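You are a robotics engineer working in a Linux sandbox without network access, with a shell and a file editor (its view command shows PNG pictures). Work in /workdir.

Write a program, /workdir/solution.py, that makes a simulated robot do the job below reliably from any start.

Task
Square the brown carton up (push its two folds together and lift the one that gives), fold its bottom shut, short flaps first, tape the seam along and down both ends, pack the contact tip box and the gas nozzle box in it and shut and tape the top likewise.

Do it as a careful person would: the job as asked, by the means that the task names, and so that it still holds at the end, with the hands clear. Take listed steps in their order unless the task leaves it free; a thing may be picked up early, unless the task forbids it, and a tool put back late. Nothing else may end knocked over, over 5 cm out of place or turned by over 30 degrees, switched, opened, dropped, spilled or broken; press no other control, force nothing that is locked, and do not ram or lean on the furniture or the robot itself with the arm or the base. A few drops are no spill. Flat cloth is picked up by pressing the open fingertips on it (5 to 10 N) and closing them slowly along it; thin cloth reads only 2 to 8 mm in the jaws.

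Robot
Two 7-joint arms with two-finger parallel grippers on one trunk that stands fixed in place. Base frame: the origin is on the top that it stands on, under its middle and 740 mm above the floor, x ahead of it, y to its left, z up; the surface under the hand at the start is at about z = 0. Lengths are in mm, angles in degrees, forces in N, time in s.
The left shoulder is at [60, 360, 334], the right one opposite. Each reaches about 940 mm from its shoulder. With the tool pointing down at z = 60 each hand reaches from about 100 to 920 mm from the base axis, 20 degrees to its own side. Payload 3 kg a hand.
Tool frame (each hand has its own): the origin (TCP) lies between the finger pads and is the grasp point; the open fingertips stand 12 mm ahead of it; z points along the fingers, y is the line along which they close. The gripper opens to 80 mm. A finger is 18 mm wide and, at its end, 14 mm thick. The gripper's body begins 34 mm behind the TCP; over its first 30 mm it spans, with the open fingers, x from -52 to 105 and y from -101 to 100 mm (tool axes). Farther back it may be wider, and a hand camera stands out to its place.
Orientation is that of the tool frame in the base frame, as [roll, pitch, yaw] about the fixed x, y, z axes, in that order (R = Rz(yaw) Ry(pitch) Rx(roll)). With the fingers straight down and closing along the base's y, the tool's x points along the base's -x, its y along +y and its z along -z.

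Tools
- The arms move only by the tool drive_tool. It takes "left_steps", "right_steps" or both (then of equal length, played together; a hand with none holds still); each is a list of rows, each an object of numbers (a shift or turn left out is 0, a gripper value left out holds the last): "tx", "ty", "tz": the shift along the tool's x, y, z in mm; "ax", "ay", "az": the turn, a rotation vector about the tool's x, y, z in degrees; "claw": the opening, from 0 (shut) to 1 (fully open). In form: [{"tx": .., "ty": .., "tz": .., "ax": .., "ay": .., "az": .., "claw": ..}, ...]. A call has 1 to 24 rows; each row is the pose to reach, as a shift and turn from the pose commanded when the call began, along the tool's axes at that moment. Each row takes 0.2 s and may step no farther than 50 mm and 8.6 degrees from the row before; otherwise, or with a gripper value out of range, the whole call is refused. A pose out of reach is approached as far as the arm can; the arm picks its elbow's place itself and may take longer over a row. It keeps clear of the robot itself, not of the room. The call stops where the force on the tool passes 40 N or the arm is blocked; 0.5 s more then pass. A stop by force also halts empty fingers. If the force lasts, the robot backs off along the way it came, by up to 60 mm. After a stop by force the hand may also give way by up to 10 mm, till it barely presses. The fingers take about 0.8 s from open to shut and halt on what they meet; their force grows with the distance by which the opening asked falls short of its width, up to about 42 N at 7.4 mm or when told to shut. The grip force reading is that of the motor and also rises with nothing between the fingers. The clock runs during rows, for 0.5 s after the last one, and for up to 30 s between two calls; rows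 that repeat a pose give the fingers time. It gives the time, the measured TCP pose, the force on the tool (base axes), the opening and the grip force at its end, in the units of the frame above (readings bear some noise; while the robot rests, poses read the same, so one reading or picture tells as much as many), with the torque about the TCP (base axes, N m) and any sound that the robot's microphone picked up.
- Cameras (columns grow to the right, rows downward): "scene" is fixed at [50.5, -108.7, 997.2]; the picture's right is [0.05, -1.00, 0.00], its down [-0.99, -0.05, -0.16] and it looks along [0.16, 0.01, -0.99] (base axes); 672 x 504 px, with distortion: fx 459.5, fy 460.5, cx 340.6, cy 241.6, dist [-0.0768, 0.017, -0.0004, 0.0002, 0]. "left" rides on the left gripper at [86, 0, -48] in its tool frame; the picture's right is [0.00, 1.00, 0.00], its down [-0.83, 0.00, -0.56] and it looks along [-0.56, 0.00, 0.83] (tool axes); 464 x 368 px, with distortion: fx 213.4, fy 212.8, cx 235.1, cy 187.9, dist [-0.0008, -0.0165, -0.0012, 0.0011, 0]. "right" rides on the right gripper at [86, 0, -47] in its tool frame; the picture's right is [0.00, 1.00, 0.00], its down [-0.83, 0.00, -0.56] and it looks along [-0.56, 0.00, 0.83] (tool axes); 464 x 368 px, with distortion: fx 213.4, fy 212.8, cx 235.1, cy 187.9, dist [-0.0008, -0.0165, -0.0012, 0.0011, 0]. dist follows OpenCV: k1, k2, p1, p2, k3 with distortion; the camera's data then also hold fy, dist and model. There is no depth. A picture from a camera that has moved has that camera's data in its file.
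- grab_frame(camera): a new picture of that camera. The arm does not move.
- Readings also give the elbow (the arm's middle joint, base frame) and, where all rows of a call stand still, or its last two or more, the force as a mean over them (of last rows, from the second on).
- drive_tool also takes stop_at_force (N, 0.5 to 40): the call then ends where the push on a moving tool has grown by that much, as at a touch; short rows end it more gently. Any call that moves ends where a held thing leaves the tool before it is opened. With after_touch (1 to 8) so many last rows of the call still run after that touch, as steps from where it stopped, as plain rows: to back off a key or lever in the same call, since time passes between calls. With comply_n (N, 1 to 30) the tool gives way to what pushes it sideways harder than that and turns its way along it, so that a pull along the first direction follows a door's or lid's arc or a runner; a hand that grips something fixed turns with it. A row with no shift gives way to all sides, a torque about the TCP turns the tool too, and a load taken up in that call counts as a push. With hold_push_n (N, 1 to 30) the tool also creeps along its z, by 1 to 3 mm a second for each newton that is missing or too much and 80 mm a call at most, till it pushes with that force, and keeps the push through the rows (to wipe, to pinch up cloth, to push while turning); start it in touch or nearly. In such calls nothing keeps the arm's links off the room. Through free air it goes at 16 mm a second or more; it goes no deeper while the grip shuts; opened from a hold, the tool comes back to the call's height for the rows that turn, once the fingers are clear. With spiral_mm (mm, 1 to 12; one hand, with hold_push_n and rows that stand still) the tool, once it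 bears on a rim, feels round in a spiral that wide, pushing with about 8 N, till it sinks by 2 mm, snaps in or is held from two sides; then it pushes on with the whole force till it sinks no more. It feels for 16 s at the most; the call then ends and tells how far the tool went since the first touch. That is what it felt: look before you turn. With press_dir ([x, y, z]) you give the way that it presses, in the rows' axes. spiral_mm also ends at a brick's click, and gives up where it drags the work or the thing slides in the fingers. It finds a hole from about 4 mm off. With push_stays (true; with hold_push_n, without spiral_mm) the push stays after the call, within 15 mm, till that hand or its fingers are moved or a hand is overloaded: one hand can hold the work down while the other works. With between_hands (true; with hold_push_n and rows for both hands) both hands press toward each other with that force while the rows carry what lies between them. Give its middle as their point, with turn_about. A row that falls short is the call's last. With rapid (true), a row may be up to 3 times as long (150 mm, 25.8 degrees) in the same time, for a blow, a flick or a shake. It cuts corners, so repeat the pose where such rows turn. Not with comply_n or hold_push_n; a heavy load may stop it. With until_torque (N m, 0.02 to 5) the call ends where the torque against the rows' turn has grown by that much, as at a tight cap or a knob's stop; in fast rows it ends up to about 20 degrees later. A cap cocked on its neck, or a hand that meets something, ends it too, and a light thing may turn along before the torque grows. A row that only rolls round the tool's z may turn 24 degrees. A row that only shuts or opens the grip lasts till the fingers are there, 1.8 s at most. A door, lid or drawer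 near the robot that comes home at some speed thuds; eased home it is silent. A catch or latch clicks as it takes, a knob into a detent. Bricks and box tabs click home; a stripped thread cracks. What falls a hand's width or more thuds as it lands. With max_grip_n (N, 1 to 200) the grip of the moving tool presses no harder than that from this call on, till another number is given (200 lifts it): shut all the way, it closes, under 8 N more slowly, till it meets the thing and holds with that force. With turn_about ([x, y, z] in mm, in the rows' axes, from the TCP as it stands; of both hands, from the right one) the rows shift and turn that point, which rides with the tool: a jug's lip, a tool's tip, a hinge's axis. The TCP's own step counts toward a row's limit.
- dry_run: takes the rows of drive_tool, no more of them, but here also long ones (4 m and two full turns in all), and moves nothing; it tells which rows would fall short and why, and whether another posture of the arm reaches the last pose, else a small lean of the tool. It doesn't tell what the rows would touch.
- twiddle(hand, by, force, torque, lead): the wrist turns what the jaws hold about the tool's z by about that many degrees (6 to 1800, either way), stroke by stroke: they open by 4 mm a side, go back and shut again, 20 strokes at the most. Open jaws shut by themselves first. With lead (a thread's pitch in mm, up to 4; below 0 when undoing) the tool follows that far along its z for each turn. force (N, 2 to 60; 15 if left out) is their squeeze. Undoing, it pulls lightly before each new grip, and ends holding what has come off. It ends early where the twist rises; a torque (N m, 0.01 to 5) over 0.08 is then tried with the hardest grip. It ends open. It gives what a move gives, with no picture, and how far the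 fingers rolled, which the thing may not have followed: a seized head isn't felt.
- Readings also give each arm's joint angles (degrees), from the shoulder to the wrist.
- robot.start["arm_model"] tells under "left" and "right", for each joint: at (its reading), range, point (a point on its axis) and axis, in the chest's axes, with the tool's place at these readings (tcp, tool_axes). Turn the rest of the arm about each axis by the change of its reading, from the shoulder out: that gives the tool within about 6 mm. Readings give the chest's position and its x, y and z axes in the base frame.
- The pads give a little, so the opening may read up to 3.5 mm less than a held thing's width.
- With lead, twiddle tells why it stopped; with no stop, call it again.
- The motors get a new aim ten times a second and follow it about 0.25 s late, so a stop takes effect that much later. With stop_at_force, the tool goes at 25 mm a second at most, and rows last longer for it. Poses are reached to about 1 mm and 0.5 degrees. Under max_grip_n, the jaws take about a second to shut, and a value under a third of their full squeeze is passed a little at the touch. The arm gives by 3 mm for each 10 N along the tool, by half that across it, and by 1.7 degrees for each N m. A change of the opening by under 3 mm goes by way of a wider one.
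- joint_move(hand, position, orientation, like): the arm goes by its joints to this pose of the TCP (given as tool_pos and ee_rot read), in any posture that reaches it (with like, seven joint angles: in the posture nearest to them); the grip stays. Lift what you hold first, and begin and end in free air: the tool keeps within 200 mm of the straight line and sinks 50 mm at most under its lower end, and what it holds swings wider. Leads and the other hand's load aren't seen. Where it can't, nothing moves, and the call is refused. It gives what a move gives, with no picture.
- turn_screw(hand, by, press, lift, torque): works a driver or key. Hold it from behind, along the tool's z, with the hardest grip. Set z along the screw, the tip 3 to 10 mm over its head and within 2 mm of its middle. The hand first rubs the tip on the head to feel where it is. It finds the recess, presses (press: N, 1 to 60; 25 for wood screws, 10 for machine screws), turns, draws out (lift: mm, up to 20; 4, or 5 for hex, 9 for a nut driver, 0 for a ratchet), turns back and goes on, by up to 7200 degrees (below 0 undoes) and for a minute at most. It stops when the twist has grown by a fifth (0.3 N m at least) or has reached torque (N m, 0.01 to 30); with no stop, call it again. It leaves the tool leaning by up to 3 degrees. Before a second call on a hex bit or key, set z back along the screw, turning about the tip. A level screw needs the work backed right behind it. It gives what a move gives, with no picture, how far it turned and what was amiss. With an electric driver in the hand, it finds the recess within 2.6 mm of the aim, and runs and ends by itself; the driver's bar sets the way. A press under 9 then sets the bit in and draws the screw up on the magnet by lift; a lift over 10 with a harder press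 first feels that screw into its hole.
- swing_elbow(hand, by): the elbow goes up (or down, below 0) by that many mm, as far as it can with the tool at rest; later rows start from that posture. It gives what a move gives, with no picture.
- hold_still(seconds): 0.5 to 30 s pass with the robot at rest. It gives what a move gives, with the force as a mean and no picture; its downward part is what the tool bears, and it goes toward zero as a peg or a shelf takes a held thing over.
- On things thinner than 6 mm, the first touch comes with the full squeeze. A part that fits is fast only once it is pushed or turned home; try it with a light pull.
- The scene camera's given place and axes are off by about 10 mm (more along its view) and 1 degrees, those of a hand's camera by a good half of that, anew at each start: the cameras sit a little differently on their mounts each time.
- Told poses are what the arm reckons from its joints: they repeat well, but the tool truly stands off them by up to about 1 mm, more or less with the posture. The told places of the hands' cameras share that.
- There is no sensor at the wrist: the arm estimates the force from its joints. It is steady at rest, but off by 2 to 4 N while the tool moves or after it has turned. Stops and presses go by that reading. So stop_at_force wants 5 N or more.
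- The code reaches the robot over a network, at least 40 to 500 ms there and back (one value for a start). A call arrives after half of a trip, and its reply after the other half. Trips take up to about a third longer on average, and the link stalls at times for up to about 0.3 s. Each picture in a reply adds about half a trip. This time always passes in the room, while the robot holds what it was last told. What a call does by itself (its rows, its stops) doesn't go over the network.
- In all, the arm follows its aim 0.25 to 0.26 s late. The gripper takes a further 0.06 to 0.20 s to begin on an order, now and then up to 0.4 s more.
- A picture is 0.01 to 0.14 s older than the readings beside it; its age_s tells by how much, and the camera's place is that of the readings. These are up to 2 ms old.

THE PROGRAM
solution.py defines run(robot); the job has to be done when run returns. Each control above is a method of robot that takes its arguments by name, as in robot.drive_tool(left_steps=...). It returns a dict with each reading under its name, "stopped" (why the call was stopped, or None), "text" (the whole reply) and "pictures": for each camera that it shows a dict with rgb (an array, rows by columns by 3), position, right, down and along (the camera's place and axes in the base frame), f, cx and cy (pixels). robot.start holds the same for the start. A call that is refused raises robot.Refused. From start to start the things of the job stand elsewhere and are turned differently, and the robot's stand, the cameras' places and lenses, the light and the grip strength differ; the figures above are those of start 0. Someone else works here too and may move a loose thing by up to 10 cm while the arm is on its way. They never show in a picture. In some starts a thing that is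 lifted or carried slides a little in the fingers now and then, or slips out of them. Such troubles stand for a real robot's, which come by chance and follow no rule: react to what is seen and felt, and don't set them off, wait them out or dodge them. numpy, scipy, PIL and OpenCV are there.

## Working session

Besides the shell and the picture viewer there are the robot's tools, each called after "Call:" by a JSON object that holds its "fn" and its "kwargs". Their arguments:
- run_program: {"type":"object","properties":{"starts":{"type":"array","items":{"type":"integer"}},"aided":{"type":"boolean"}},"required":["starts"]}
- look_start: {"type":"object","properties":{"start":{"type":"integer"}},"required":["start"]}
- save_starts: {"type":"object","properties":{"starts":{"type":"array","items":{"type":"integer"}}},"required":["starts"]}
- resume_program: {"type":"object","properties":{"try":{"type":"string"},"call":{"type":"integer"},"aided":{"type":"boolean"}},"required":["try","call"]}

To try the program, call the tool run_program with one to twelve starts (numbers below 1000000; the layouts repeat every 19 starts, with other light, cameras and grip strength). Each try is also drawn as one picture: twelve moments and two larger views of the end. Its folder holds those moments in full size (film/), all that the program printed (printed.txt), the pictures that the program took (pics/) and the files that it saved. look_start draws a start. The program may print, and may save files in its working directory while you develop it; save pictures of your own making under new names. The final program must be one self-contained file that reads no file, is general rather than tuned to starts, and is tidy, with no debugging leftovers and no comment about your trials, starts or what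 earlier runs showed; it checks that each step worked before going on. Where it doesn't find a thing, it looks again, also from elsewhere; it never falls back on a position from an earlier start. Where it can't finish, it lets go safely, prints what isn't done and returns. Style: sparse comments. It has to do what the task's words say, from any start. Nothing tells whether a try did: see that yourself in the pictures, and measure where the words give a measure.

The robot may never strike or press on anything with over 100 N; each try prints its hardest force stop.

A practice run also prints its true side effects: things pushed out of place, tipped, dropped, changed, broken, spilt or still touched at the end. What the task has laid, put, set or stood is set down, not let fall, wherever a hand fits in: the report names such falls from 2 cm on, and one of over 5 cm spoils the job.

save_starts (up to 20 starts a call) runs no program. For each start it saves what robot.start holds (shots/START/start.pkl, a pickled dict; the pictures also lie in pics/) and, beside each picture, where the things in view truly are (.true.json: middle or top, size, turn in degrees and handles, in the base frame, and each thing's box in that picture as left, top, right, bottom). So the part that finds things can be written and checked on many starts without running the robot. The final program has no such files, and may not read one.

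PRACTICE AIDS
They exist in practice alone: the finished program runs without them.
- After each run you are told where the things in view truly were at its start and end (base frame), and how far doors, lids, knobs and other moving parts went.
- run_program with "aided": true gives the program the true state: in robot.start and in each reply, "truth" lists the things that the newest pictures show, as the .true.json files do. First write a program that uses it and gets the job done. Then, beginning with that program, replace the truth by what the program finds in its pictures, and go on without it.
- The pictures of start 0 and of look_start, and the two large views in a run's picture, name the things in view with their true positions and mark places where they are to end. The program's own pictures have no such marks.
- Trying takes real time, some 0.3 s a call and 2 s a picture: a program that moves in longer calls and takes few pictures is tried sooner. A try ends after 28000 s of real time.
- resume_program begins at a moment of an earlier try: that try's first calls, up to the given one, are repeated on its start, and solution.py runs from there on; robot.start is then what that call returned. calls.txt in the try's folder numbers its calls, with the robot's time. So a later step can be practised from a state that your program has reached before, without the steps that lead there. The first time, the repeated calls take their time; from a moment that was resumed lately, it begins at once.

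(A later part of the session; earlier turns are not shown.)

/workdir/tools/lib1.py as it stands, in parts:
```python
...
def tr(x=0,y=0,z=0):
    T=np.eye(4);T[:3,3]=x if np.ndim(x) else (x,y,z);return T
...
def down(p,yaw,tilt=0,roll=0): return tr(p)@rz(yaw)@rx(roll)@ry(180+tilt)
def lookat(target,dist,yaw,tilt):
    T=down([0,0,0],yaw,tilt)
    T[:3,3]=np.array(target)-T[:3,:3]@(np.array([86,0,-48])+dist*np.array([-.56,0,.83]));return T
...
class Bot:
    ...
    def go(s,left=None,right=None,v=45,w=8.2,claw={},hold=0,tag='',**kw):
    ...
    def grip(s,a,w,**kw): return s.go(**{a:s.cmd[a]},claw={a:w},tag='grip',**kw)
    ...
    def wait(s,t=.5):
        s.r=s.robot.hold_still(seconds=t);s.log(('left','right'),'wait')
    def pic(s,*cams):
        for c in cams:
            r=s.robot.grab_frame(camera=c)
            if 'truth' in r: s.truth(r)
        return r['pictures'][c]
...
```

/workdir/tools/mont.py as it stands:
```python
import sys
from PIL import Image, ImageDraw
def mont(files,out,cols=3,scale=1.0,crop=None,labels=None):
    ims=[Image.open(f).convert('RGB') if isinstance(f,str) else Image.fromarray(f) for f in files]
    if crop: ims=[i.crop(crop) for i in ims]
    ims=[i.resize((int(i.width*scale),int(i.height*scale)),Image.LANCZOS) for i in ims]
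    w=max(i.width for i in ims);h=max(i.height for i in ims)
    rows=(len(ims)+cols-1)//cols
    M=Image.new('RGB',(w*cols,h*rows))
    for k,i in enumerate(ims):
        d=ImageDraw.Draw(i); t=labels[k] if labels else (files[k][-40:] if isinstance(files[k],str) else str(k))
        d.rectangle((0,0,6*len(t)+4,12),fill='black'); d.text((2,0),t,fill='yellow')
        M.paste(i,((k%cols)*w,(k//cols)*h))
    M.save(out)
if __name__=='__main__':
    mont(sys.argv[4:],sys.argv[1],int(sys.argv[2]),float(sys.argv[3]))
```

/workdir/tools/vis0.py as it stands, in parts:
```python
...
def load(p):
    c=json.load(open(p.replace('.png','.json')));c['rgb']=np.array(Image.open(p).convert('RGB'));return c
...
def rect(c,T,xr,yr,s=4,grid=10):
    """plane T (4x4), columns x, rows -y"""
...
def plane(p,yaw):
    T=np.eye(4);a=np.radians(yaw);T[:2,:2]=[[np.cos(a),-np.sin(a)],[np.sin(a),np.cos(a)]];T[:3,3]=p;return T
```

View /workdir/v/a.png

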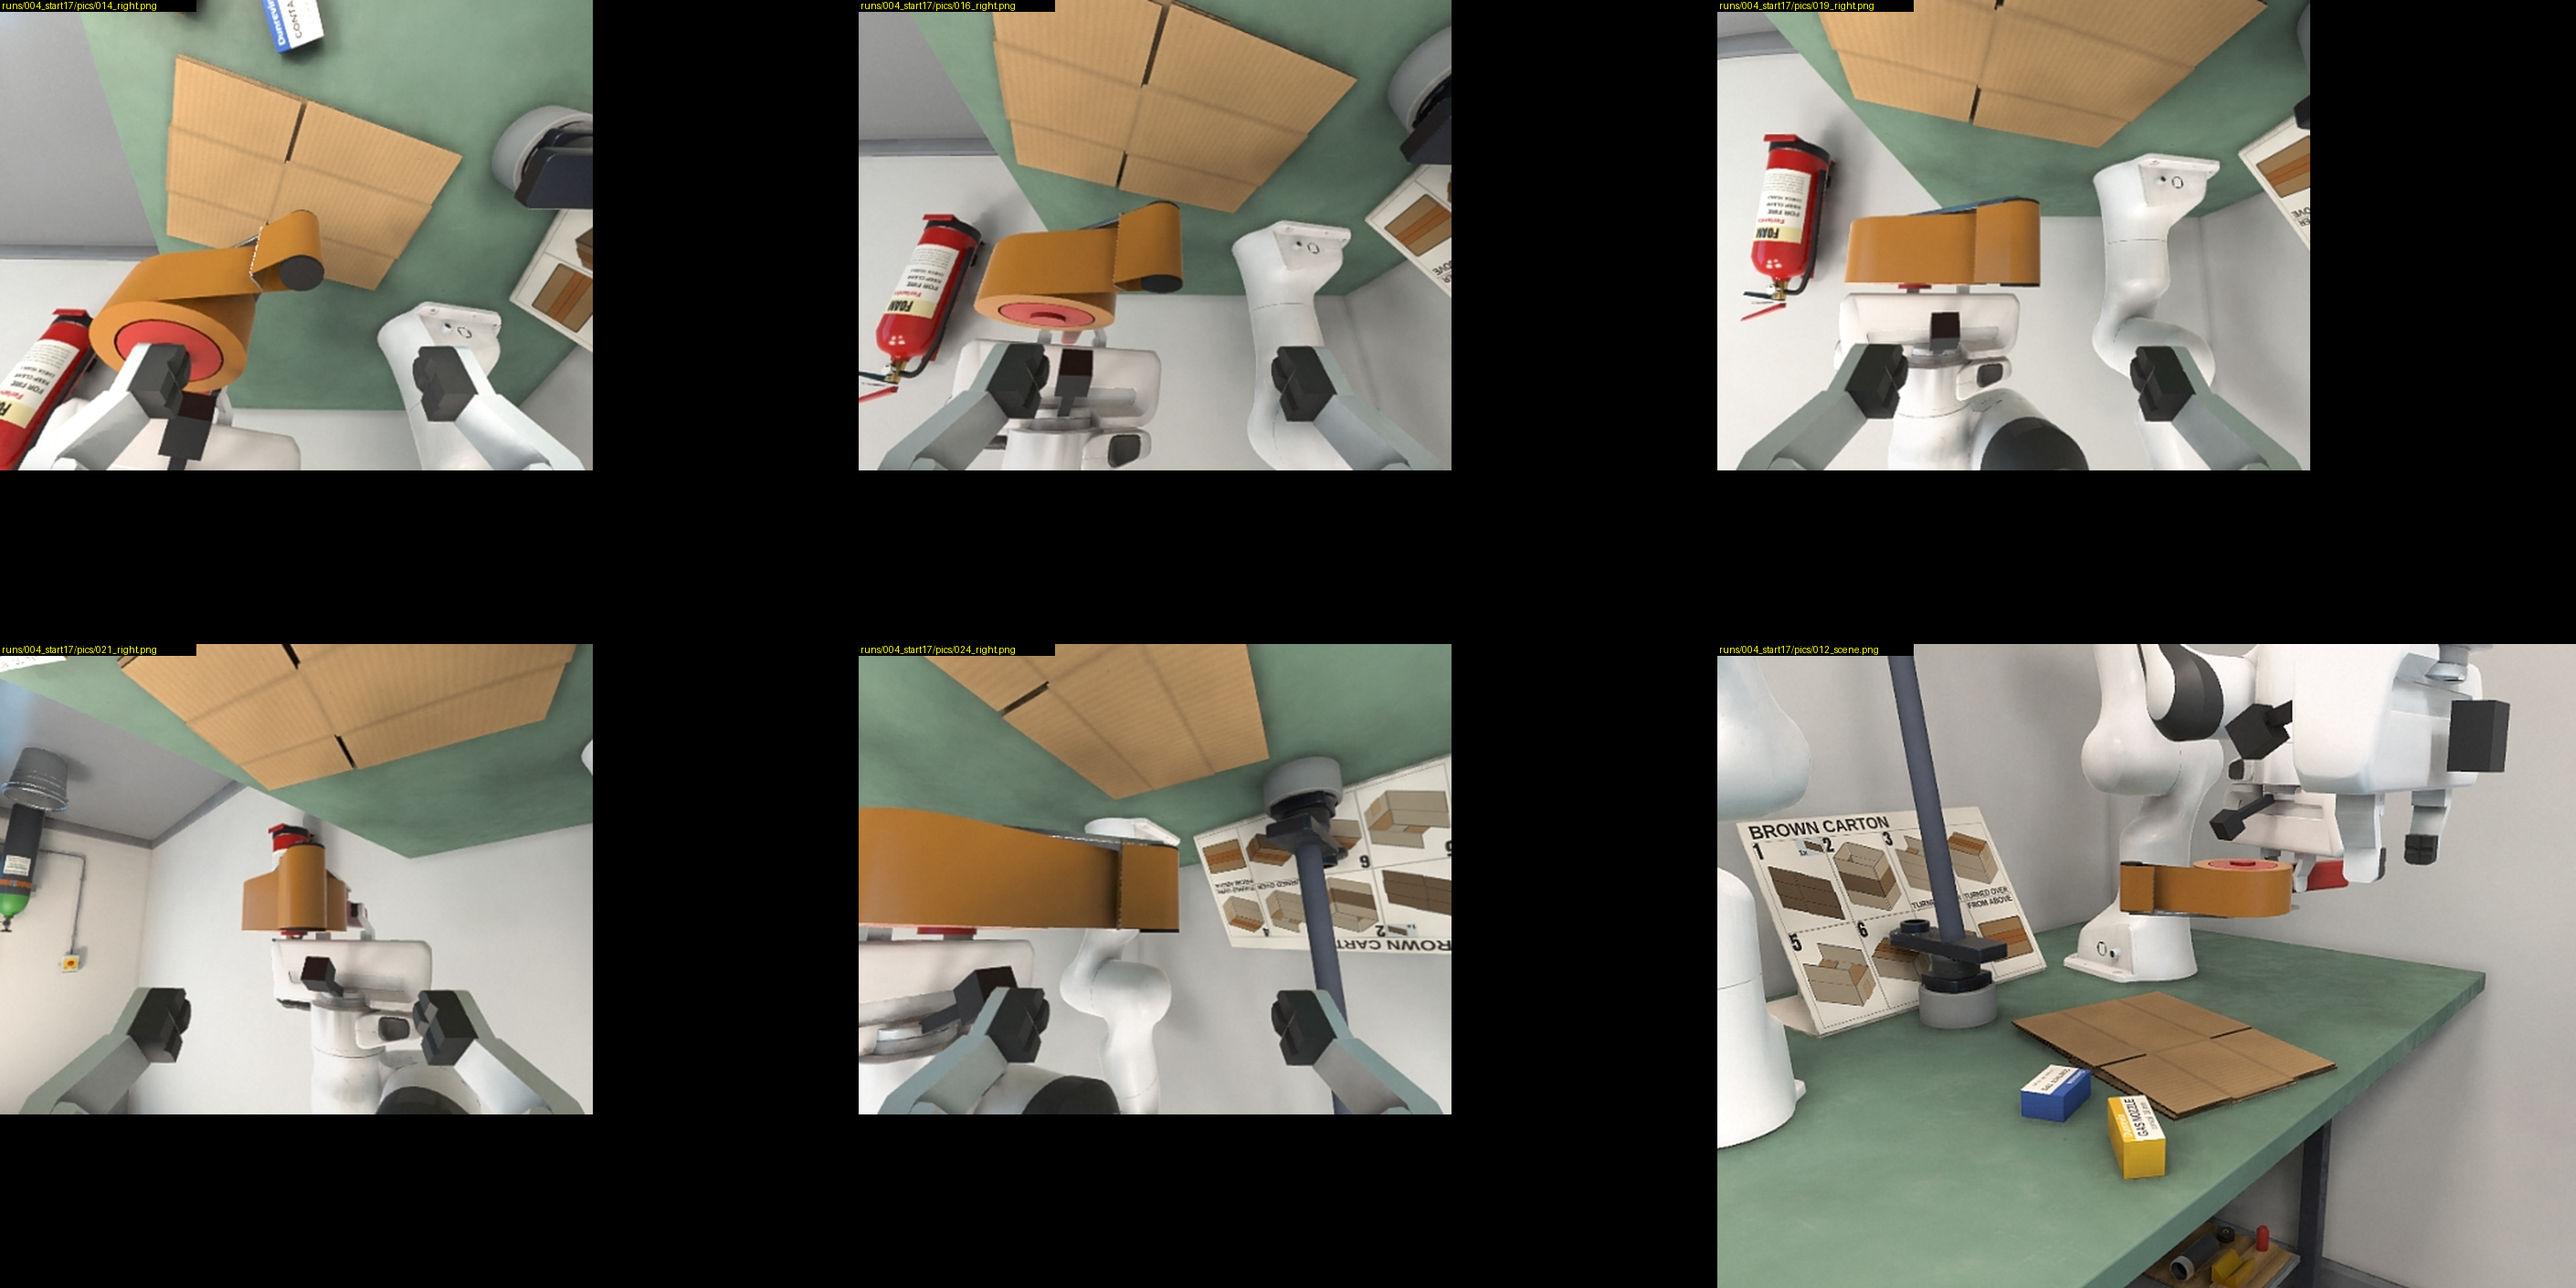

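```bash
cd /workdir; python3 - <<'E'
import sys;sys.path.insert(0,'tools')
from vis0 import *;from mont import mont
d='runs/004_start17/pics/'
ims=[rect(load(d+f+'_right.png'),plane([379.4,120.6,200+z],-110),(70,170),(-80,20),s=6) for f,z in(('014',25),('016',25))]
d='runs/003_start17/pics/'
ims+=[rect(load(d+f+'_left.png'),plane([308,404,z],161),(70,170),(-80,20),s=6) for f,z in(('018',56),)]
ims+=[np.array(Image.open('runs/004_start17/pics/014_right.png').convert('RGB').crop((170,150,270,250)).resize((600,600),Image.BICUBIC))]
ims+=[np.array(Image.open('runs/004_start17/pics/016_right.png').convert('RGB').crop((170,150,270,250)).resize((600,600),Image.BICUBIC))]
ims+=[np.array(Image.open('runs/003_start17/pics/018_left.png').convert('RGB').crop((130,170,210,250)).resize((600,600),Image.BICUBIC))]
mont(ims,'v/a.png',3,.8)
E
```

```text
(no output)
```

View /workdir/v/a.png

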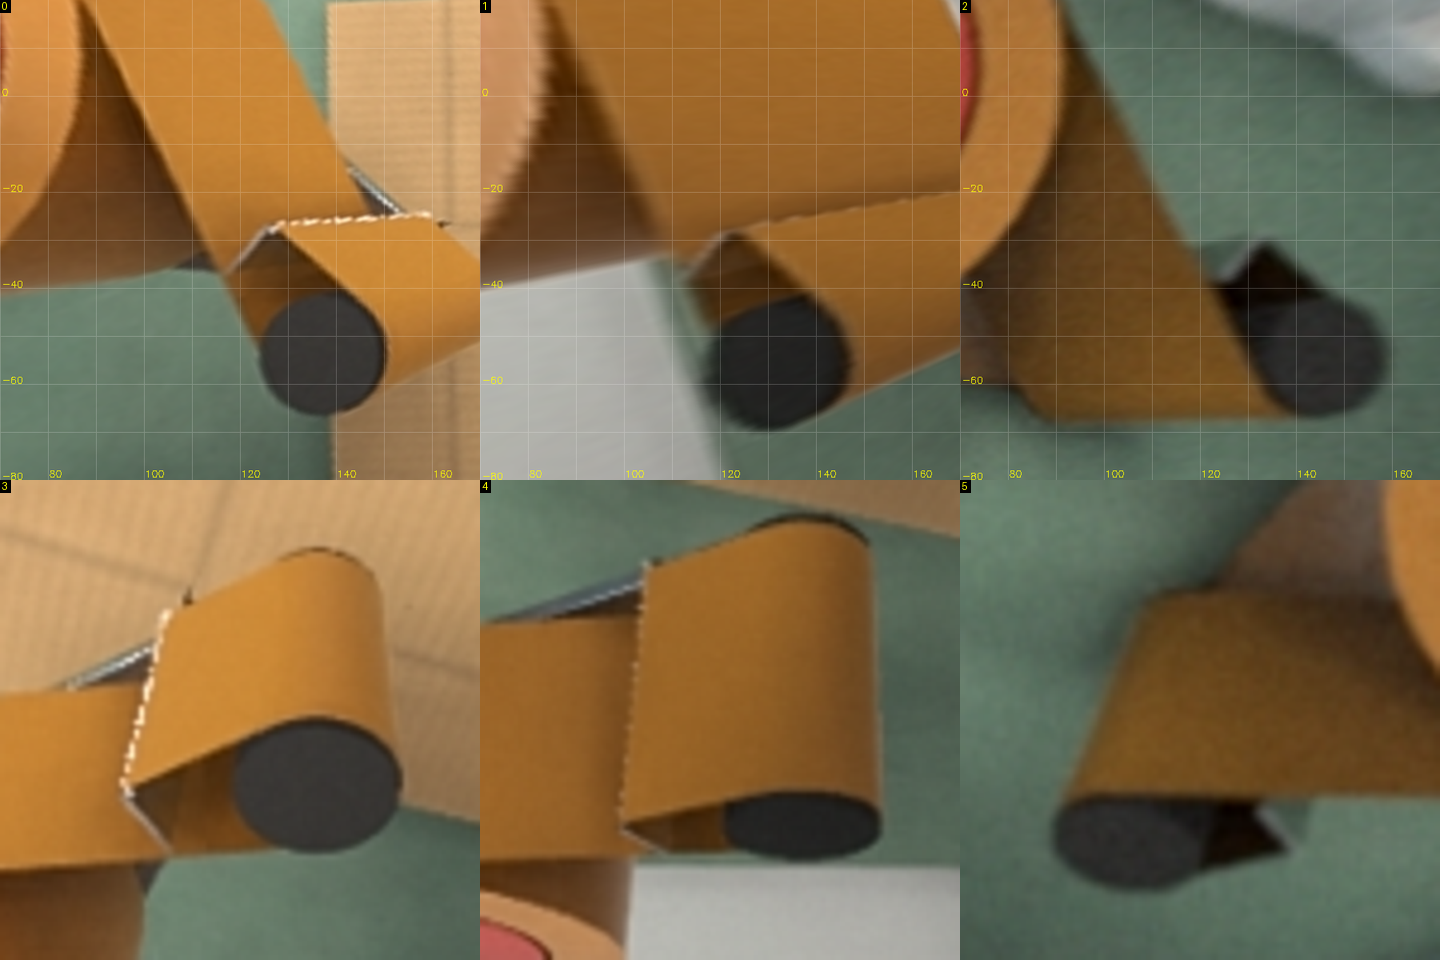

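```bash
cd /workdir; cat > tools/kin.py <<'E'
import numpy as np
LO=np.array([-164,-99,-164,6,-164,-33,-209.]);HI=np.array([164,99,164,174,164,179,119.])
SIDE={'left':1,'right':-1}
def frames(arm,J):
    """joint frames (...,8,4,4), the last is the tool"""
    J=np.radians(np.asarray(J,float));m=-SIDE[arm]
    q=J*[m,1,m,-1,m,-1,m]+[0,0,0,0,0,np.pi,0]
    T=np.broadcast_to(np.eye(4),q.shape[:-1]+(4,4)).copy();T[...,:3,3]=(60,360*SIDE[arm],0);out=[]
    for i,(a,d,sa) in enumerate(((0,334,0),(0,0,-1),(0,316,1),(82.5,0,1),(-82.5,384,-1),(0,0,1),(88,0,1))):
        c,s=np.cos(q[...,i]),np.sin(q[...,i]);ca=1-abs(sa);A=np.zeros_like(T)
        A[...,0,0]=c;A[...,0,1]=-s;A[...,0,3]=a
        A[...,1,0]=s*ca;A[...,1,1]=c*ca;A[...,1,2]=-sa;A[...,1,3]=-d*sa
        A[...,2,0]=s*sa;A[...,2,1]=c*sa;A[...,2,2]=ca;A[...,2,3]=d*ca;A[...,3,3]=1
        T=T@A;out.append(T)
    out.append(T@np.array([[-1,0,0,0],[0,-1,0,0],[0,0,1,207],[0,0,0,1.]]))
    return np.stack(out,-3)
def postures(arm,T,step=4,q7=None):
    """all joint solutions, sampled over the last joint (closed form)"""
    m=-SIDE[arm]
    J7=np.arange(LO[6]+1,HI[6],step) if q7 is None else np.atleast_1d(q7).astype(float)
    t=np.radians(J7*m);S=np.array([60,360*SIDE[arm],334.])
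    z7=T[:3,2];p7=T[:3,3]-207*z7
    x6=-np.outer(np.cos(t),T[:3,0])+np.outer(np.sin(t),T[:3,1]);W=p7-88*x6
    y6=-z7;z6=np.cross(x6,y6)
    D=S-W;L=np.linalg.norm(D,axis=1);a1,a2=np.hypot(316,82.5),np.hypot(384,82.5)
    b1,b2=np.arctan2(82.5,316),np.arctan2(82.5,384)
    with np.errstate(invalid='ignore',divide='ignore'):
        g=np.arccos((a1*a1+a2*a2-L*L)/(2*a1*a2));j4=np.pi-g+b1+b2
        j4=2*np.pi-g-(np.pi-b1-b2)-2*(b1+b2)+0*g if False else np.pi+b1+b2-g
        u=82.5-82.5*np.cos(j4)+316*np.sin(j4)-165*0
        u=82.5*(1-np.cos(j4))*0+316*np.sin(j4)+82.5*np.cos(j4)-82.5
        u=-u;w=384+316*np.cos(j4)-82.5*np.sin(j4)
        dx,dy,dz=(D*x6).sum(1),D@y6,(D*z6).sum(1);out=[]
        for s6 in(1,-1):
            q6=np.arctan2(dx,dy)+s6*np.arccos(-w/np.hypot(dx,dy))
            z5=np.sin(q6)[:,None]*x6+np.cos(q6)[:,None]*y6;x5=np.cos(q6)[:,None]*x6-np.sin(q6)[:,None]*y6;y5=np.cross(z5,x5)
            x4=(D+w[:,None]*z5)/(-u[:,None]);q5=np.arctan2(-(x4*y5).sum(1),(x4*x5).sum(1))
            z3=np.cos(j4)[:,None]*z5-np.sin(j4)[:,None]*x4;x3=np.cos(j4)[:,None]*x4+np.sin(j4)[:,None]*z5
            for s2 in(1,-1):
                q2=s2*np.arccos(np.clip(z3[:,2],-1,1));q1=np.arctan2(s2*z3[:,1],s2*z3[:,0])
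                z2=np.stack([-np.sin(q1),np.cos(q1),0*q1],1);x2=np.cross(z2,z3)
                q3=np.arctan2((x3*z2).sum(1),(x3*x2).sum(1))
                j6=(np.pi-q6+np.pi/2)%(2*np.pi)-np.pi/2
                out.append(np.degrees(np.stack([q1*m,q2,q3*m,j4,q5*m,j6,t*m],1)))
    Q=np.concatenate(out);return Q[((Q>=LO)&(Q<=HI)).all(1)]
E
python3 - <<'E'
import sys;sys.path.insert(0,'tools')
from kin import *
np.set_printoptions(precision=1,suppress=True,linewidth=200)
q=np.array([31.2,27.7,14.6,84.7,-22.3,67.7,36.2])
F=frames('left',q);print(F[-1]);
S=np.array([60,360,334.]);W=F[5][:3,3];print(F[3][:3,:3].T@(S-W))
j4=np.radians(84.7);print(316*np.sin(j4)+82.5*np.cos(j4)-82.5, 384+316*np.cos(j4)-82.5*np.sin(j4),np.linalg.norm(S-W))
print(postures('left',F[-1],q7=36.2))
E
```

```text
[[ -0.9   0.3   0.2 601.4]
 [  0.3   0.9   0.1 -85.6]
 [ -0.1   0.2  -1.  311.6]
 [  0.    0.    0.    1. ]]
[ 389.5 -495.3    0. ]
239.7695780906693 331.04181803288543 630.1512049857034
[[ 43.8   0.   -1.4  84.7 -16.   46.5  36.2]]
```

```bash
cd /workdir; python3 - <<'E'
s=open('tools/kin.py').read()
a=s.index("        g=np.arccos((a1");b=s.index("        dx,dy,dz=")
s=s[:a]+"""        j4=np.pi+b1+b2-np.arccos((a1*a1+a2*a2-L*L)/(2*a1*a2))
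        u=82.5-82.5*np.cos(j4)+316*np.sin(j4);w=384+316*np.cos(j4)+82.5*np.sin(j4)
"""+s[b:]
s=s.replace("/(-u[:,None])","/u[:,None]")
s+='''
def margin(Q): return np.minimum(Q-LO,HI-Q).min(-1)
def balls(arm,Q):
    """spheres on the moving links: centres (...,n,3), radii"""
    F=frames(arm,Q);C=[];R=[]
    def add(i,p,r): C.append(F[...,i,:3,:3]@np.array(p,float)+F[...,i,:3,3]);R.append(r)
    for z in(-230,-160,-90,-30): add(2,(0,0,z),62)
    add(3,(0,0,-35),62);add(3,(0,0,35),62)
    for z in(-290,-230):add(4,(0,0,z),58)
    for z,y in((-170,50),(-110,75),(-55,85)):add(4,(0,y,z),38)
    add(4,(0,60,0),52);add(5,(0,0,0),52);add(6,(0,0,-10),52);add(6,(0,0,50),46);add(7,(0,0,-115),48)
    for y in(-72,-36,0,36,72):add(7,(0,y,-62),32)
    add(7,(86,0,-50),22);add(7,(0,0,-8),20)
    return np.stack(C,-2),np.array(R,float)
'''
open('tools/kin.py','w').write(s)
E
python3 - <<'E'
import sys;sys.path.insert(0,'tools')
from kin import *;from lib1 import *
q=np.array([31.2,27.7,14.6,84.7,-22.3,67.7,36.2])
print(postures('left',frames('left',q)[-1],q7=36.2),postures('right',frames('right',q)[-1],q7=36.2))
def gun(p,al,yaw=0):
    # roller centre p; pull direction +x rotated by yaw
    B=np.eye(4);B[:3,:3]=np.array([[-1,0,0],[0,0,1],[0,1,0]]).T
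    return tr(p)@rz(yaw)@B@rz(-al)@tr(-141,50,0)
for flip in(0,180):
  GT=down([-55,-18,0],flip)
  for al in(45,90,135):
    T=gun([260,60,25],al)@GT;Q=postures('left',T);m=margin(Q);print(flip,al,T[:3,3],len(Q),Q[np.argsort(-m)[:2]],m.max() if len(m) else 0)
E
```

```text
[[ 31.2  27.7  14.6  84.7 -22.3  67.7  36.2]] [[ 31.2  27.7  14.6  84.7 -22.3  67.7  36.2]]
0 45 [376.   60.  186.2] 79 [[-15.7  13.7  32.3 155.1 104.   79.6  56. ]
 [-68.1  69.9  78.  155.1  76.   23.7  56. ]] 18.943048686184483
0 90 [228.  60. 221.] 60 [[ -77.9   92.1   78.8  167.9  118.7    0.4  -40. ]
 [ 102.1  -92.1 -101.2  167.9  118.7    0.4  -40. ]] 6.102702516009316
0 135 [ 98.8  60.  141. ] 18 [[ -78.8   95.7   38.4  170.9  113.2    5.7 -120. ]
 [ 101.2  -95.7 -141.6  170.9  113.2    5.7 -120. ]] 3.084459925158882
180 45 [376.   60.  186.2] 91 [[ -15.7   13.7   32.3  155.1  104.    79.6 -124. ]
 [ -68.1   69.9   78.   155.1   76.    23.7 -124. ]] 18.943048686184483
180 90 [228.  60. 221.] 44 [[ -77.8   82.7   83.2  171.6  108.6    9.  -204. ]
 [ 102.2  -82.7  -96.8  171.6  108.6    9.  -204. ]] 2.4251102208962436
180 135 [ 98.8  60.  141. ] 18 [[ -78.8   95.7   38.4  170.9  113.2    5.7   60. ]
 [ 101.2  -95.7 -141.6  170.9  113.2    5.7   60. ]] 3.084459925158882
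```

```bash
cd /workdir; cat >> tools/lib1.py <<'E'
def gun(p,al,yaw=0):
    B=np.eye(4);B[:3,:3]=np.array([[-1,0,0],[0,0,1],[0,1,0]]).T
    return tr(p)@rz(yaw)@B@rz(-al)@tr(-141,50,0)
E
cat > solution.py <<'E'
import sys; sys.path.insert(0,'/workdir/tools')
from lib1 import *
def run(robot):
    b=Bot(robot)
    G=tr(308,404,29)@rz(161)
    GT=down([-55,-18,0],180)
    g=G@GT
    b.v=False
    b.go(left=[tr(0,0,150)@g,g],claw={'left':50})
    b.grip('left',0)
    b.go(left=[tr(0,0,150)@g,tr(300,150,200)@rz(180)@GT],right=lookat([300,40,20],260,90,-30))
    b.v=True
    P=lambda x,z,al=45:gun([x,40,z],al)@GT
    b.go(left=P(250,50))
    b.pic('right')
    b.go(left=P(250,30));b.wait()
    for z in(26,24,22,20,18):
        b.go(left=P(250,z))
    b.pic('right')
    for x in(260,270,290,320):
        b.go(left=P(x,18),v=5)
    b.pic('right','scene')
E
```

```text
(no output)
```

Call:
{"fn": "run_program", "kwargs": {"starts": [17], "aided": true}}

```text
start 17: the program ran to its end; ended at 24 s after 19 calls; force stops 0; side effects: tape gun is still touched; picture: runs/005_start17/film.png
truly, at the start (base frame, mm): brown carton middle [353.0, 46.0, 2.0], turned 163.0 degrees; contact tip box middle [297.0, -134.0, 14.0], turned -72.0 degrees; brown carton inside top [365.0, 84.0, 74.0], turned 163.0 degrees; gas nozzle box middle [420.0, -169.0, 18.0], turned 137.0 degrees; brown carton left bottom flap middle [405.0, 111.0, 8.0], turned to 0.0 degrees (shut 90.0, open 0.0); brown carton front bottom flap middle [377.0, 124.0, 2.0], turned to 0.0 degrees (shut 90.0, open 0.0); brown carton left wall middle [382.0, 37.0, 8.0], turned to 2.0 degrees (shut 90.0, open 0.0); brown carton back bottom flap middle [244.0, 166.0, 11.0], turned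 to 0.0 degrees (shut 90.0, open 0.0); brown carton left top flap middle [359.0, -37.0, 8.0], turned to 0.0 degrees (shut 90.0, open 0.0); red tape gun middle [308.0, 404.0, 29.0], turned 161.0 degrees; brown carton front top flap middle [329.0, -31.0, 2.0], turned to 0.0 degrees (shut 90.0, open 0.0); brown carton back wall middle [220.0, 88.0, 11.0], turned to 178.0 degrees (shut 90.0, open 0.0)
truly, at the end (base frame, mm): brown carton middle [353.0, 46.0, 2.0], turned 163.0 degrees; contact tip box middle [297.0, -134.0, 14.0], turned -72.0 degrees; brown carton inside top [365.0, 84.0, 74.0], turned 163.0 degrees; gas nozzle box middle [420.0, -169.0, 18.0], turned 137.0 degrees; red tape gun middle [383.0, 40.0, 157.0], turned 180.0 degrees; brown carton front top flap middle [329.0, -31.0, 2.0], turned to 0.1 degrees (shut 90.0, open 0.0); brown carton left top flap middle [359.0, -37.0, 8.0], turned to 0.0 degrees (shut 90.0, open 0.0); brown carton left wall middle [382.0, 37.0, 8.0], turned to 2.0 degrees (shut 90.0, open 0.0); brown carton left bottom flap middle [405.0, 111.0, 8.0], turned to 0.0 degrees (shut 90.0, open 0.0); brown carton back top flap middle [195.0, 10.0, 11.0], turned to 0.0 degrees (shut 90.0, open 0.0); brown carton front bottom flap middle [377.0, 124.0, 2.0], turned to 0.0 degrees (shut 90.0, open 0.0); brown carton right top flap middle [168.0, 23.0, 4.0], turned to 0.0 degrees (shut 90.0, open 0.0); brown carton back wall middle [220.0, 88.0, 11.0], turned to 178.0 degrees (shut 90.0, open 0.0); brown carton back bottom flap middle [244.0, 166.0, 11.0], turned to 0.0 degrees (shut 90.0, open 0.0)
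truly, parts that move: brown carton left bottom flap turns from 90 (shut) to 0 (open) degrees: 0 at the start, 0 to 0 on the way, 0 at the end; brown carton front bottom flap turns from 90 (shut) to 0 (open) degrees: 0 at the start, 0 to 0 on the way, 0 at the end; brown carton left wall turns from 90 (shut) to 0 (open) degrees: 2 at the start, 2 to 2 on the way, 2 at the end; brown carton back bottom flap turns from 90 (shut) to 0 (open) degrees: 0 at the start, 0 to 0 on the way, 0 at the end; brown carton left top flap turns from 90 (shut) to 0 (open) degrees: 0 at the start, 0 to 0 on the way, 0 at the end; brown carton front top flap turns from 90 (shut) to 0 (open) degrees: 0 at the start, 0 to 0.1 on the way, 0.1 at the end; brown carton back wall turns from 90 (shut) to 0 (open) degrees: 178 at the start, 178 to 178 on the way, 178 at the end; brown carton back top flap turns from 90 (shut) to 0 (open) degrees: 0 at the start, 0 to 0 on the way, 0 at the end
 gun@[315.0, 40.0, 184.0] yaw180.0 tilt90
12.7  l p[366.1  39.9 191.4] err[ 0.1 -0.1  0.2] 0.2d F[ 0.9 -2.5 -3.4] M[0.04, -0.27, -0.33] w22.0 q[ 128  -32 -110  155  100   58 -129] 
13.8 wait l p[366.2  40.1 191.6] err[0.2 0.1 0.4] 0.2d F[ 1.3 -2.4 -3.8] M[0.01, -0.3, -0.36] w22.0 q[ 128  -32 -110  155  100   58 -129] 
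13.8 wait r p[299.7 -96.2 135.4] err[-0.3 -0.7 -0.1] 0.2d F[2.1 4.3 2.5] M[-0.57, 0.01, -0.08] w80.0 q[  40   -9   11  165   91   20 -126] 
14.6  l p[366.   40.4 187.4] err[0.  0.4 0.2] 0.2d F[ 1.1 -2.1 -4.7] M[-0.08, -0.37, -0.37] w22.0 q[ 129  -33 -111  154  100   57 -130] 
15.4  l p[365.3  40.  185.9] err[-0.7  0.   0.7] 0.4d F[ 1.3 -2.2 -2.2] M[0.09, -0.12, -0.36] w22.0 q[ 130  -34 -112  154  100   57 -130] 
16.2  l p[365.8  39.9 184.3] err[-0.2 -0.1  1.1] 0.9d F[ 1.9 -2.3  1.8] M[0.12, 0.25, -0.35] w22.0 q[ 130  -34 -112  154   99   57 -129] 
17.0  l p[365.7  39.7 183.2] err[-0.3 -0.3  2. ] 1.4d F[ 2.1 -2.2  4.3] M[0.15, 0.47, -0.35] w22.0 q[ 130  -34 -112  154   99   57 -129] 
17.9  l p[366.4  39.3 181.5] err[ 0.4 -0.7  2.3] 2.0d F[ 2.2 -1.7  7. ] M[0.11, 0.78, -0.35] w22.0 q[ 130  -35 -113  154   99   57 -128] 
   T: c back bot=0; c back top=0; c back wall=178; c front bot=0; c front top=0; c inside@[364.0, 84.0, 74.0] yaw163.0; c left bot=0; c left top=0; c left wall=2; c right top=0; c@[353.0, 46.0, 3.0] yaw163.0 tilt0; red tape gun@[315.0, 39.0, 157.0] yaw180.0 tilt90
19.0  l p[375.   39.7 181.2] err[-1.  -0.3  2. ] 2.2d F[-0.5 -3.4  2.6] M[-0.24, 0.84, -0.23] w22.0 q[ 132  -35 -114  153   98   57 -127] 
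20.0  l p[385.6  40.1 180.5] err[-0.4  0.1  1.3] 2.3d F[-0.6 -3.1  2.9] M[-0.07, 0.9, -0.18] w22.0 q[ 132  -36 -115  151   97   57 -126] 
21.5  l p[405.7  39.8 180.4] err[-0.3 -0.2  1.2] 2.3d F[-0.6 -2.5  4.6] M[-0.02, 0.85, -0.23] w22.0 q[ 133  -37 -116  148   95   56 -124] 
23.3  l p[435.   39.8 180.4] err[-1.  -0.2  1.2] 2.2d F[-0.2 -3.3  1.8] M[-0.06, 0.66, -0.22] w22.0 q[ 136  -38 -118  144   93   56 -121] 
   T: c back bot=0; c back top=0; c back wall=178; c front bot=0; c front top=0; c inside@[365.0, 84.0, 74.0] yaw163.0; c left bot=0; c left top=0; c left wall=2; c right top=0; c@[353.0, 46.0, 2.0] yaw163.0 tilt0; red tape gun@[383.0, 40.0, 157.0] yaw180.0 tilt90
   T: c back bot=0; c back top=0; c back wall=178; c front bot=0; c front top=0; c inside@[365.0, 84.0, 74.0] yaw163.0; c left bot=0; c left top=0; c left wall=2; c right top=0; c@[353.0, 46.0, 2.0] yaw163.0 tilt0; red tape gun@[383.0, 40.0, 157.0] yaw180.0 tilt90
```

```bash
cd /workdir; cat > tools/last.py <<'E'
#!/usr/bin/env python3
"""montage of a run's own pictures: last.py [run] [cols] [scale] [slice] [cam]"""
import sys,glob,os
sys.path.insert(0,'/workdir/tools')
from mont import mont
from PIL import Image
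import numpy as np
a=sys.argv[1:]+['']*5
run=sorted(glob.glob('/workdir/runs/%s*'%('' if a[0] in('','-') else a[0])))[-1]
f=[x for x in sorted(glob.glob(run+'/pics/*.png'),key=lambda p:int(os.path.basename(p).split('_')[0])) if not os.path.basename(x).startswith('000') and a[4] in os.path.basename(x)]
if a[3]: f=eval('[f[i] for i in %s]'%a[3]) if a[3][0]=='[' else eval('f[%s]'%a[3])
ims=[Image.open(x).convert('RGB') for x in f];h=min(i.height for i in ims)
ims=[np.array(i.resize((i.width*h//i.height,h),Image.LANCZOS)) for i in ims]
mont(ims,'/workdir/v/a.png',int(a[1] or 3),float(a[2] or 1),labels=[os.path.basename(x)[:-4] for x in f]);print(run,len(f))
E
chmod +x tools/last.py; tools/last.py - 2 1.3
```

```text
/workdir/runs/005_start17 4
```

View /workdir/v/a.png

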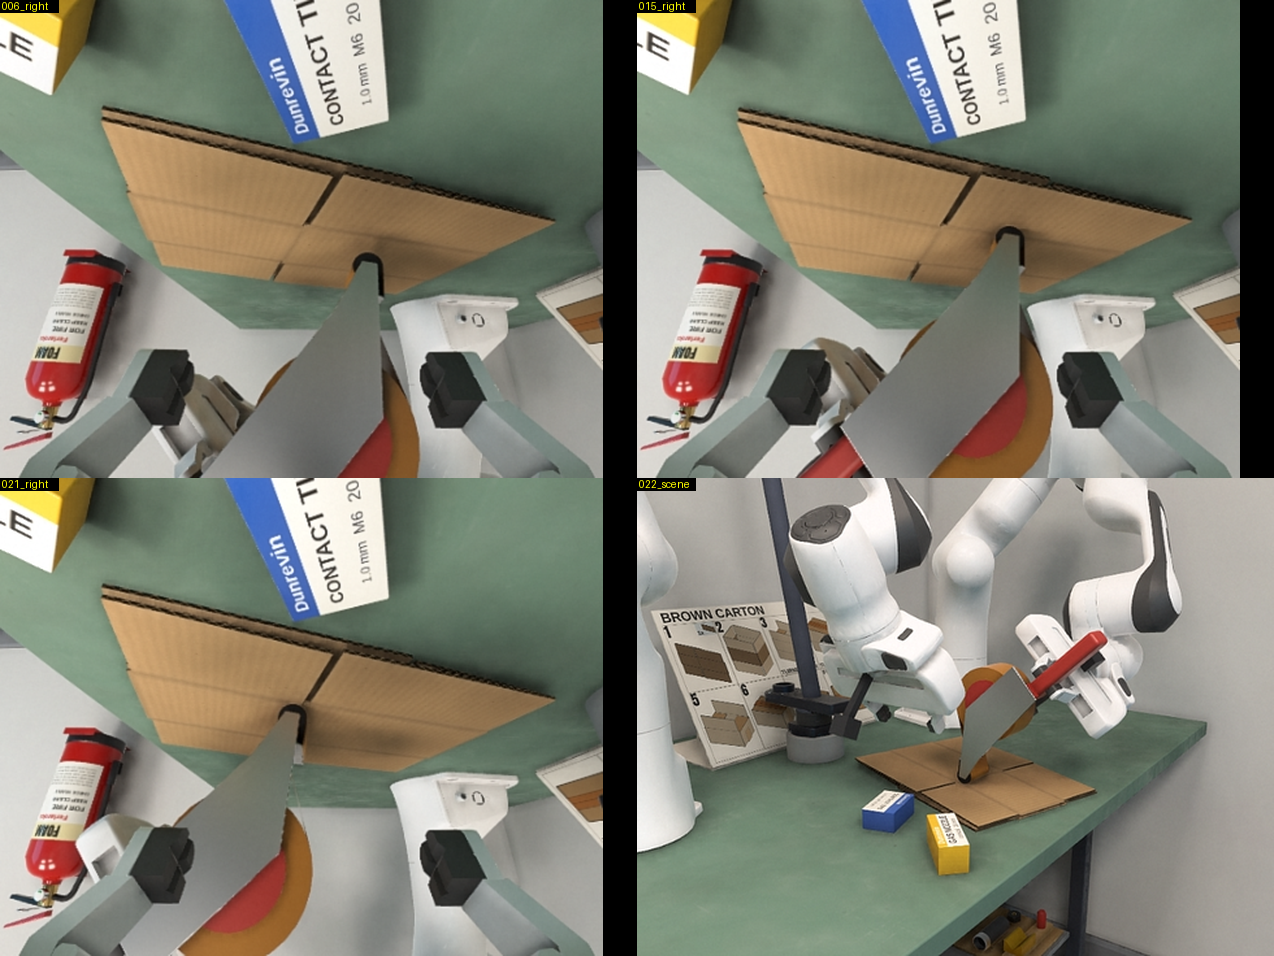

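```bash
cd /workdir; cat > solution.py <<'E'
import sys; sys.path.insert(0,'/workdir/tools')
from lib1 import *
def run(robot):
    b=Bot(robot)
    G=tr(308,404,29)@rz(161)
    GT=down([-55,-18,0],180)
    g=G@GT
    b.v=False
    b.go(left=[tr(0,0,150)@g,g],claw={'left':50})
    b.grip('left',0)
    b.go(left=[tr(0,0,150)@g,tr(300,150,200)@rz(180)@GT],right=lookat([300,40,20],400,90,-20))
    def stroke(p,yaw,al,dz,L):
        d=np.array([np.cos(np.radians(yaw)),np.sin(np.radians(yaw)),0]);p=np.array(p)
        P=lambda s,z:gun(p+d*s+[0,0,z],al,yaw)@GT
        b.v=False
        b.go(left=[P(0,60),P(0,30)]);b.go(left=P(0,dz),v=4,hold=4)
        b.v=True
        b.go(left=P(L,dz),v=6,tag=f'{al}')
        b.v=False
        b.go(left=P(L,40),v=6)
        b.pic('right')
    stroke([250,90,0],0,45,12,70)
    stroke([280,40,0],0,85,20,70)
    stroke([330,10,0],0,60,19,-70)
    stroke([280,-10,0],0,25,15,70)
    stroke([382-12,37-38,0],73,45,16,70)
    b.pic('scene')
E
```

```text
(no output)
```

Call:
{"fn": "run_program", "kwargs": {"starts": [17]}}

```text
start 17: the program ran to its end; ended at 53 s after 29 calls; force stops 0; side effects: tape gun is still touched; pressed on wallx- with the arm or base; picture: runs/006_start17/film.png
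truly, at the start (base frame, mm): brown carton middle [353.0, 46.0, 2.0], turned 163.0 degrees; contact tip box middle [297.0, -134.0, 14.0], turned -72.0 degrees; brown carton inside top [365.0, 84.0, 74.0], turned 163.0 degrees; gas nozzle box middle [420.0, -169.0, 18.0], turned 137.0 degrees; brown carton left bottom flap middle [405.0, 111.0, 8.0], turned to 0.0 degrees (shut 90.0, open 0.0); brown carton front bottom flap middle [377.0, 124.0, 2.0], turned to 0.0 degrees (shut 90.0, open 0.0); brown carton left wall middle [382.0, 37.0, 8.0], turned to 2.0 degrees (shut 90.0, open 0.0); brown carton back bottom flap middle [244.0, 166.0, 11.0], turned to 0.0 degrees (shut 90.0, open 0.0); brown carton left top flap middle [359.0, -37.0, 8.0], turned to 0.0 degrees (shut 90.0, open 0.0); red tape gun middle [308.0, 404.0, 29.0], turned 161.0 degrees; brown carton front top flap middle [329.0, -31.0, 2.0], turned to 0.0 degrees (shut 90.0, open 0.0); brown carton back wall middle [220.0, 88.0, 11.0], turned to 178.0 degrees (shut 90.0, open 0.0)
truly, at the end (base frame, mm): brown carton middle [353.0, 46.0, 2.0], turned 163.0 degrees; contact tip box middle [297.0, -134.0, 14.0], turned -72.0 degrees; gas nozzle box middle [420.0, -169.0, 18.0], turned 137.0 degrees; red tape gun middle [396.0, 96.0, 156.0], turned -112.0 degrees; brown carton left bottom flap middle [405.0, 111.0, 8.0], turned to 0.0 degrees (shut 90.0, open 0.0); brown carton front bottom flap middle [377.0, 124.0, 2.0], turned to 0.0 degrees (shut 90.0, open 0.0); brown carton left wall middle [382.0, 37.0, 8.0], turned to 2.0 degrees (shut 90.0, open 0.0); brown carton back bottom flap middle [244.0, 166.0, 10.0], turned to 0.5 degrees (shut 90.0, open 0.0); brown carton left top flap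 middle [358.0, -37.0, 8.0], turned to 0.3 degrees (shut 90.0, open 0.0); brown carton back wall middle [219.0, 88.0, 11.0], turned to 178.0 degrees (shut 90.0, open 0.0); brown carton front top flap middle [329.0, -31.0, 2.0], turned to 0.0 degrees (shut 90.0, open 0.0); brown carton back top flap middle [195.0, 10.0, 10.0], turned to 0.5 degrees (shut 90.0, open 0.0); brown carton right top flap middle [168.0, 23.0, 4.0], turned to -0.1 degrees (shut 90.0, open 0.0)
truly, parts that move: brown carton left bottom flap turns from 90 (shut) to 0 (open) degrees: 0 at the start, 0 to 0 on the way, 0 at the end; brown carton front bottom flap turns from 90 (shut) to 0 (open) degrees: 0 at the start, 0 to 0 on the way, 0 at the end; brown carton left wall turns from 90 (shut) to 0 (open) degrees: 2 at the start, 2 to 2 on the way, 2 at the end; brown carton back bottom flap turns from 90 (shut) to 0 (open) degrees: 0 at the start, 0 to 0.6 on the way, 0.5 at the end; brown carton left top flap turns from 90 (shut) to 0 (open) degrees: 0 at the start, 0 to 0.4 on the way, 0.3 at the end; brown carton front top flap turns from 90 (shut) to 0 (open) degrees: 0 at the start, 0 to 0.1 on the way, 0 at the end; brown carton back wall turns from 90 (shut) to 0 (open) degrees: 178 at the start, 178 to 178 on the way, 178 at the end; brown carton back top flap turns from 90 (shut) to 0 (open) degrees: 0 at the start, 0 to 0.5 on the way, 0.5 at the end
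15.1 45 l p[385.  131.6 203.5] err[-51.   41.6  30.3] 34.7d F[ 1.2 -1.8 -4.5] M[0.09, -0.31, -0.25] w22.0 q[100 -64 -79 169  55 -14 -78] stopped in row 2 (left hand): the arm was blocked; the commanded pose is now the measured one the left forearm leant on something, up to 247 N: hardest press of base, trunk or arm so far:460 N stops so far:3
25.1 85 l p[378.8  88.3 199.7] err[ 43.6  48.3 -18.3] 37.4d F[ 0.5 -2.3 -5.7] M[-0.16, -0.28, -0.14] w22.0 q[112 -79 -92 171  29 -32 -87] stopped in row 6 (left hand): the arm was blocked; the commanded pose is now the measured one the left forearm leant on something, up to 39 N: hardest press of base, trunk or arm so far:460 N stops so far:7
34.4 60 l p[331.9   9.7 208.8] err[ 1.6 -0.3  4.1] 1.2d F[ 2.8 -1.5  7.3] M[-0.12, 0.38, -0.3] w22.0 q[ 118  -94  -97  152  100    0 -168]  hardest press of base, trunk or arm so far:460 N stops so far:8
43.0 25 l p[514.2 -10.6 128.1] err[ 0.1 -0.6  1.3] 1.9d F[ 0.  -0.6  2.1] M[-0.11, 0.73, -0.4] w22.0 q[ 137  -75 -113  125   67   29  -93]  hardest press of base, trunk or arm so far:460 N stops so far:8
52.1 45 l p[415.4 145.3 179.1] err[ -9.  -31.5   1.9] 2.5d F[ 1.9  0.4 -2.2] M[0.06, -0.24, -0.36] w22.0 q[ 112  -66 -117  171  155   87 -194] stopped in row 9 (left hand): the arm was blocked (forearm on something outside); the commanded pose is now the measured one the left forearm leant on something, up to 37 N: hardest press of base, trunk or arm so far:460 N stops so far:9
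```

```bash
cd /workdir; tools/last.py - 3 1.2
```

```text
/workdir/runs/006_start17 6
```

View /workdir/v/a.png

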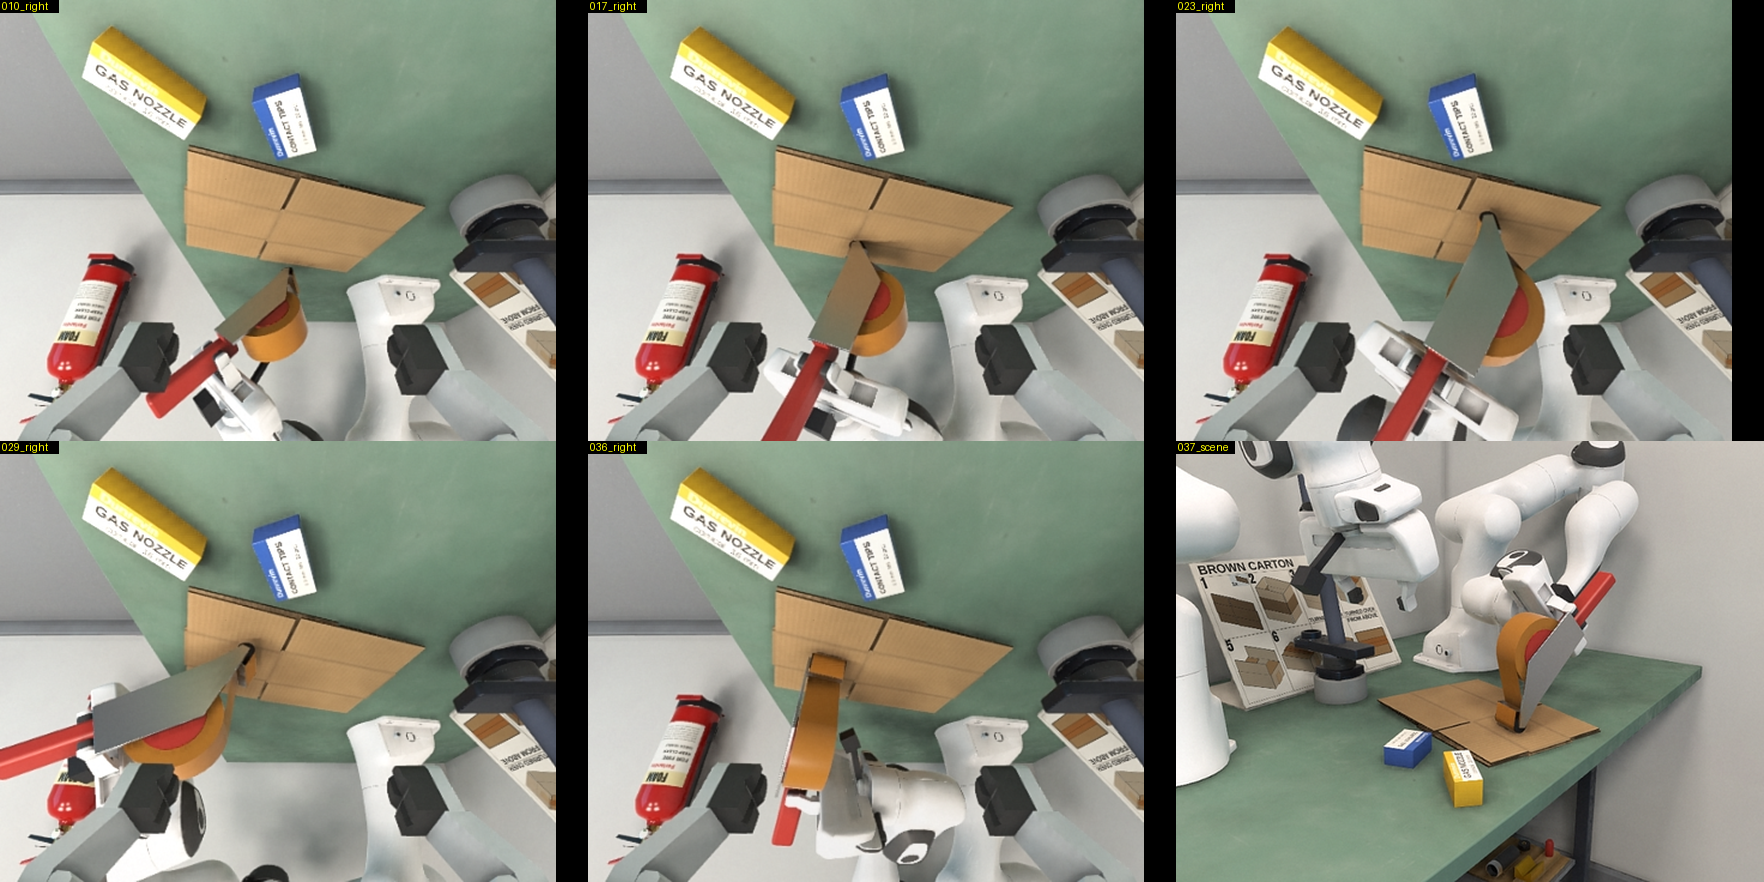

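```bash
cd /workdir
python3 - <<'E'
import sys;sys.path.insert(0,'tools')
from vis0 import *;from mont import mont
ims=[]
L=[0,2,6,8,16,11,1,3,4,5,7,9,10,12,13,14,15,17,18]
for s in L:
    im=rect(load(f'shots/{s}/pics/000_scene.png'),plane([0,0,0],-90),(-900,900),(-500,900),s=.27,grid=200)
    ims.append(im)
mont(ims,'v/a.png',4,1,labels=[str(s) for s in L])
E
```

```text
(no output)
```

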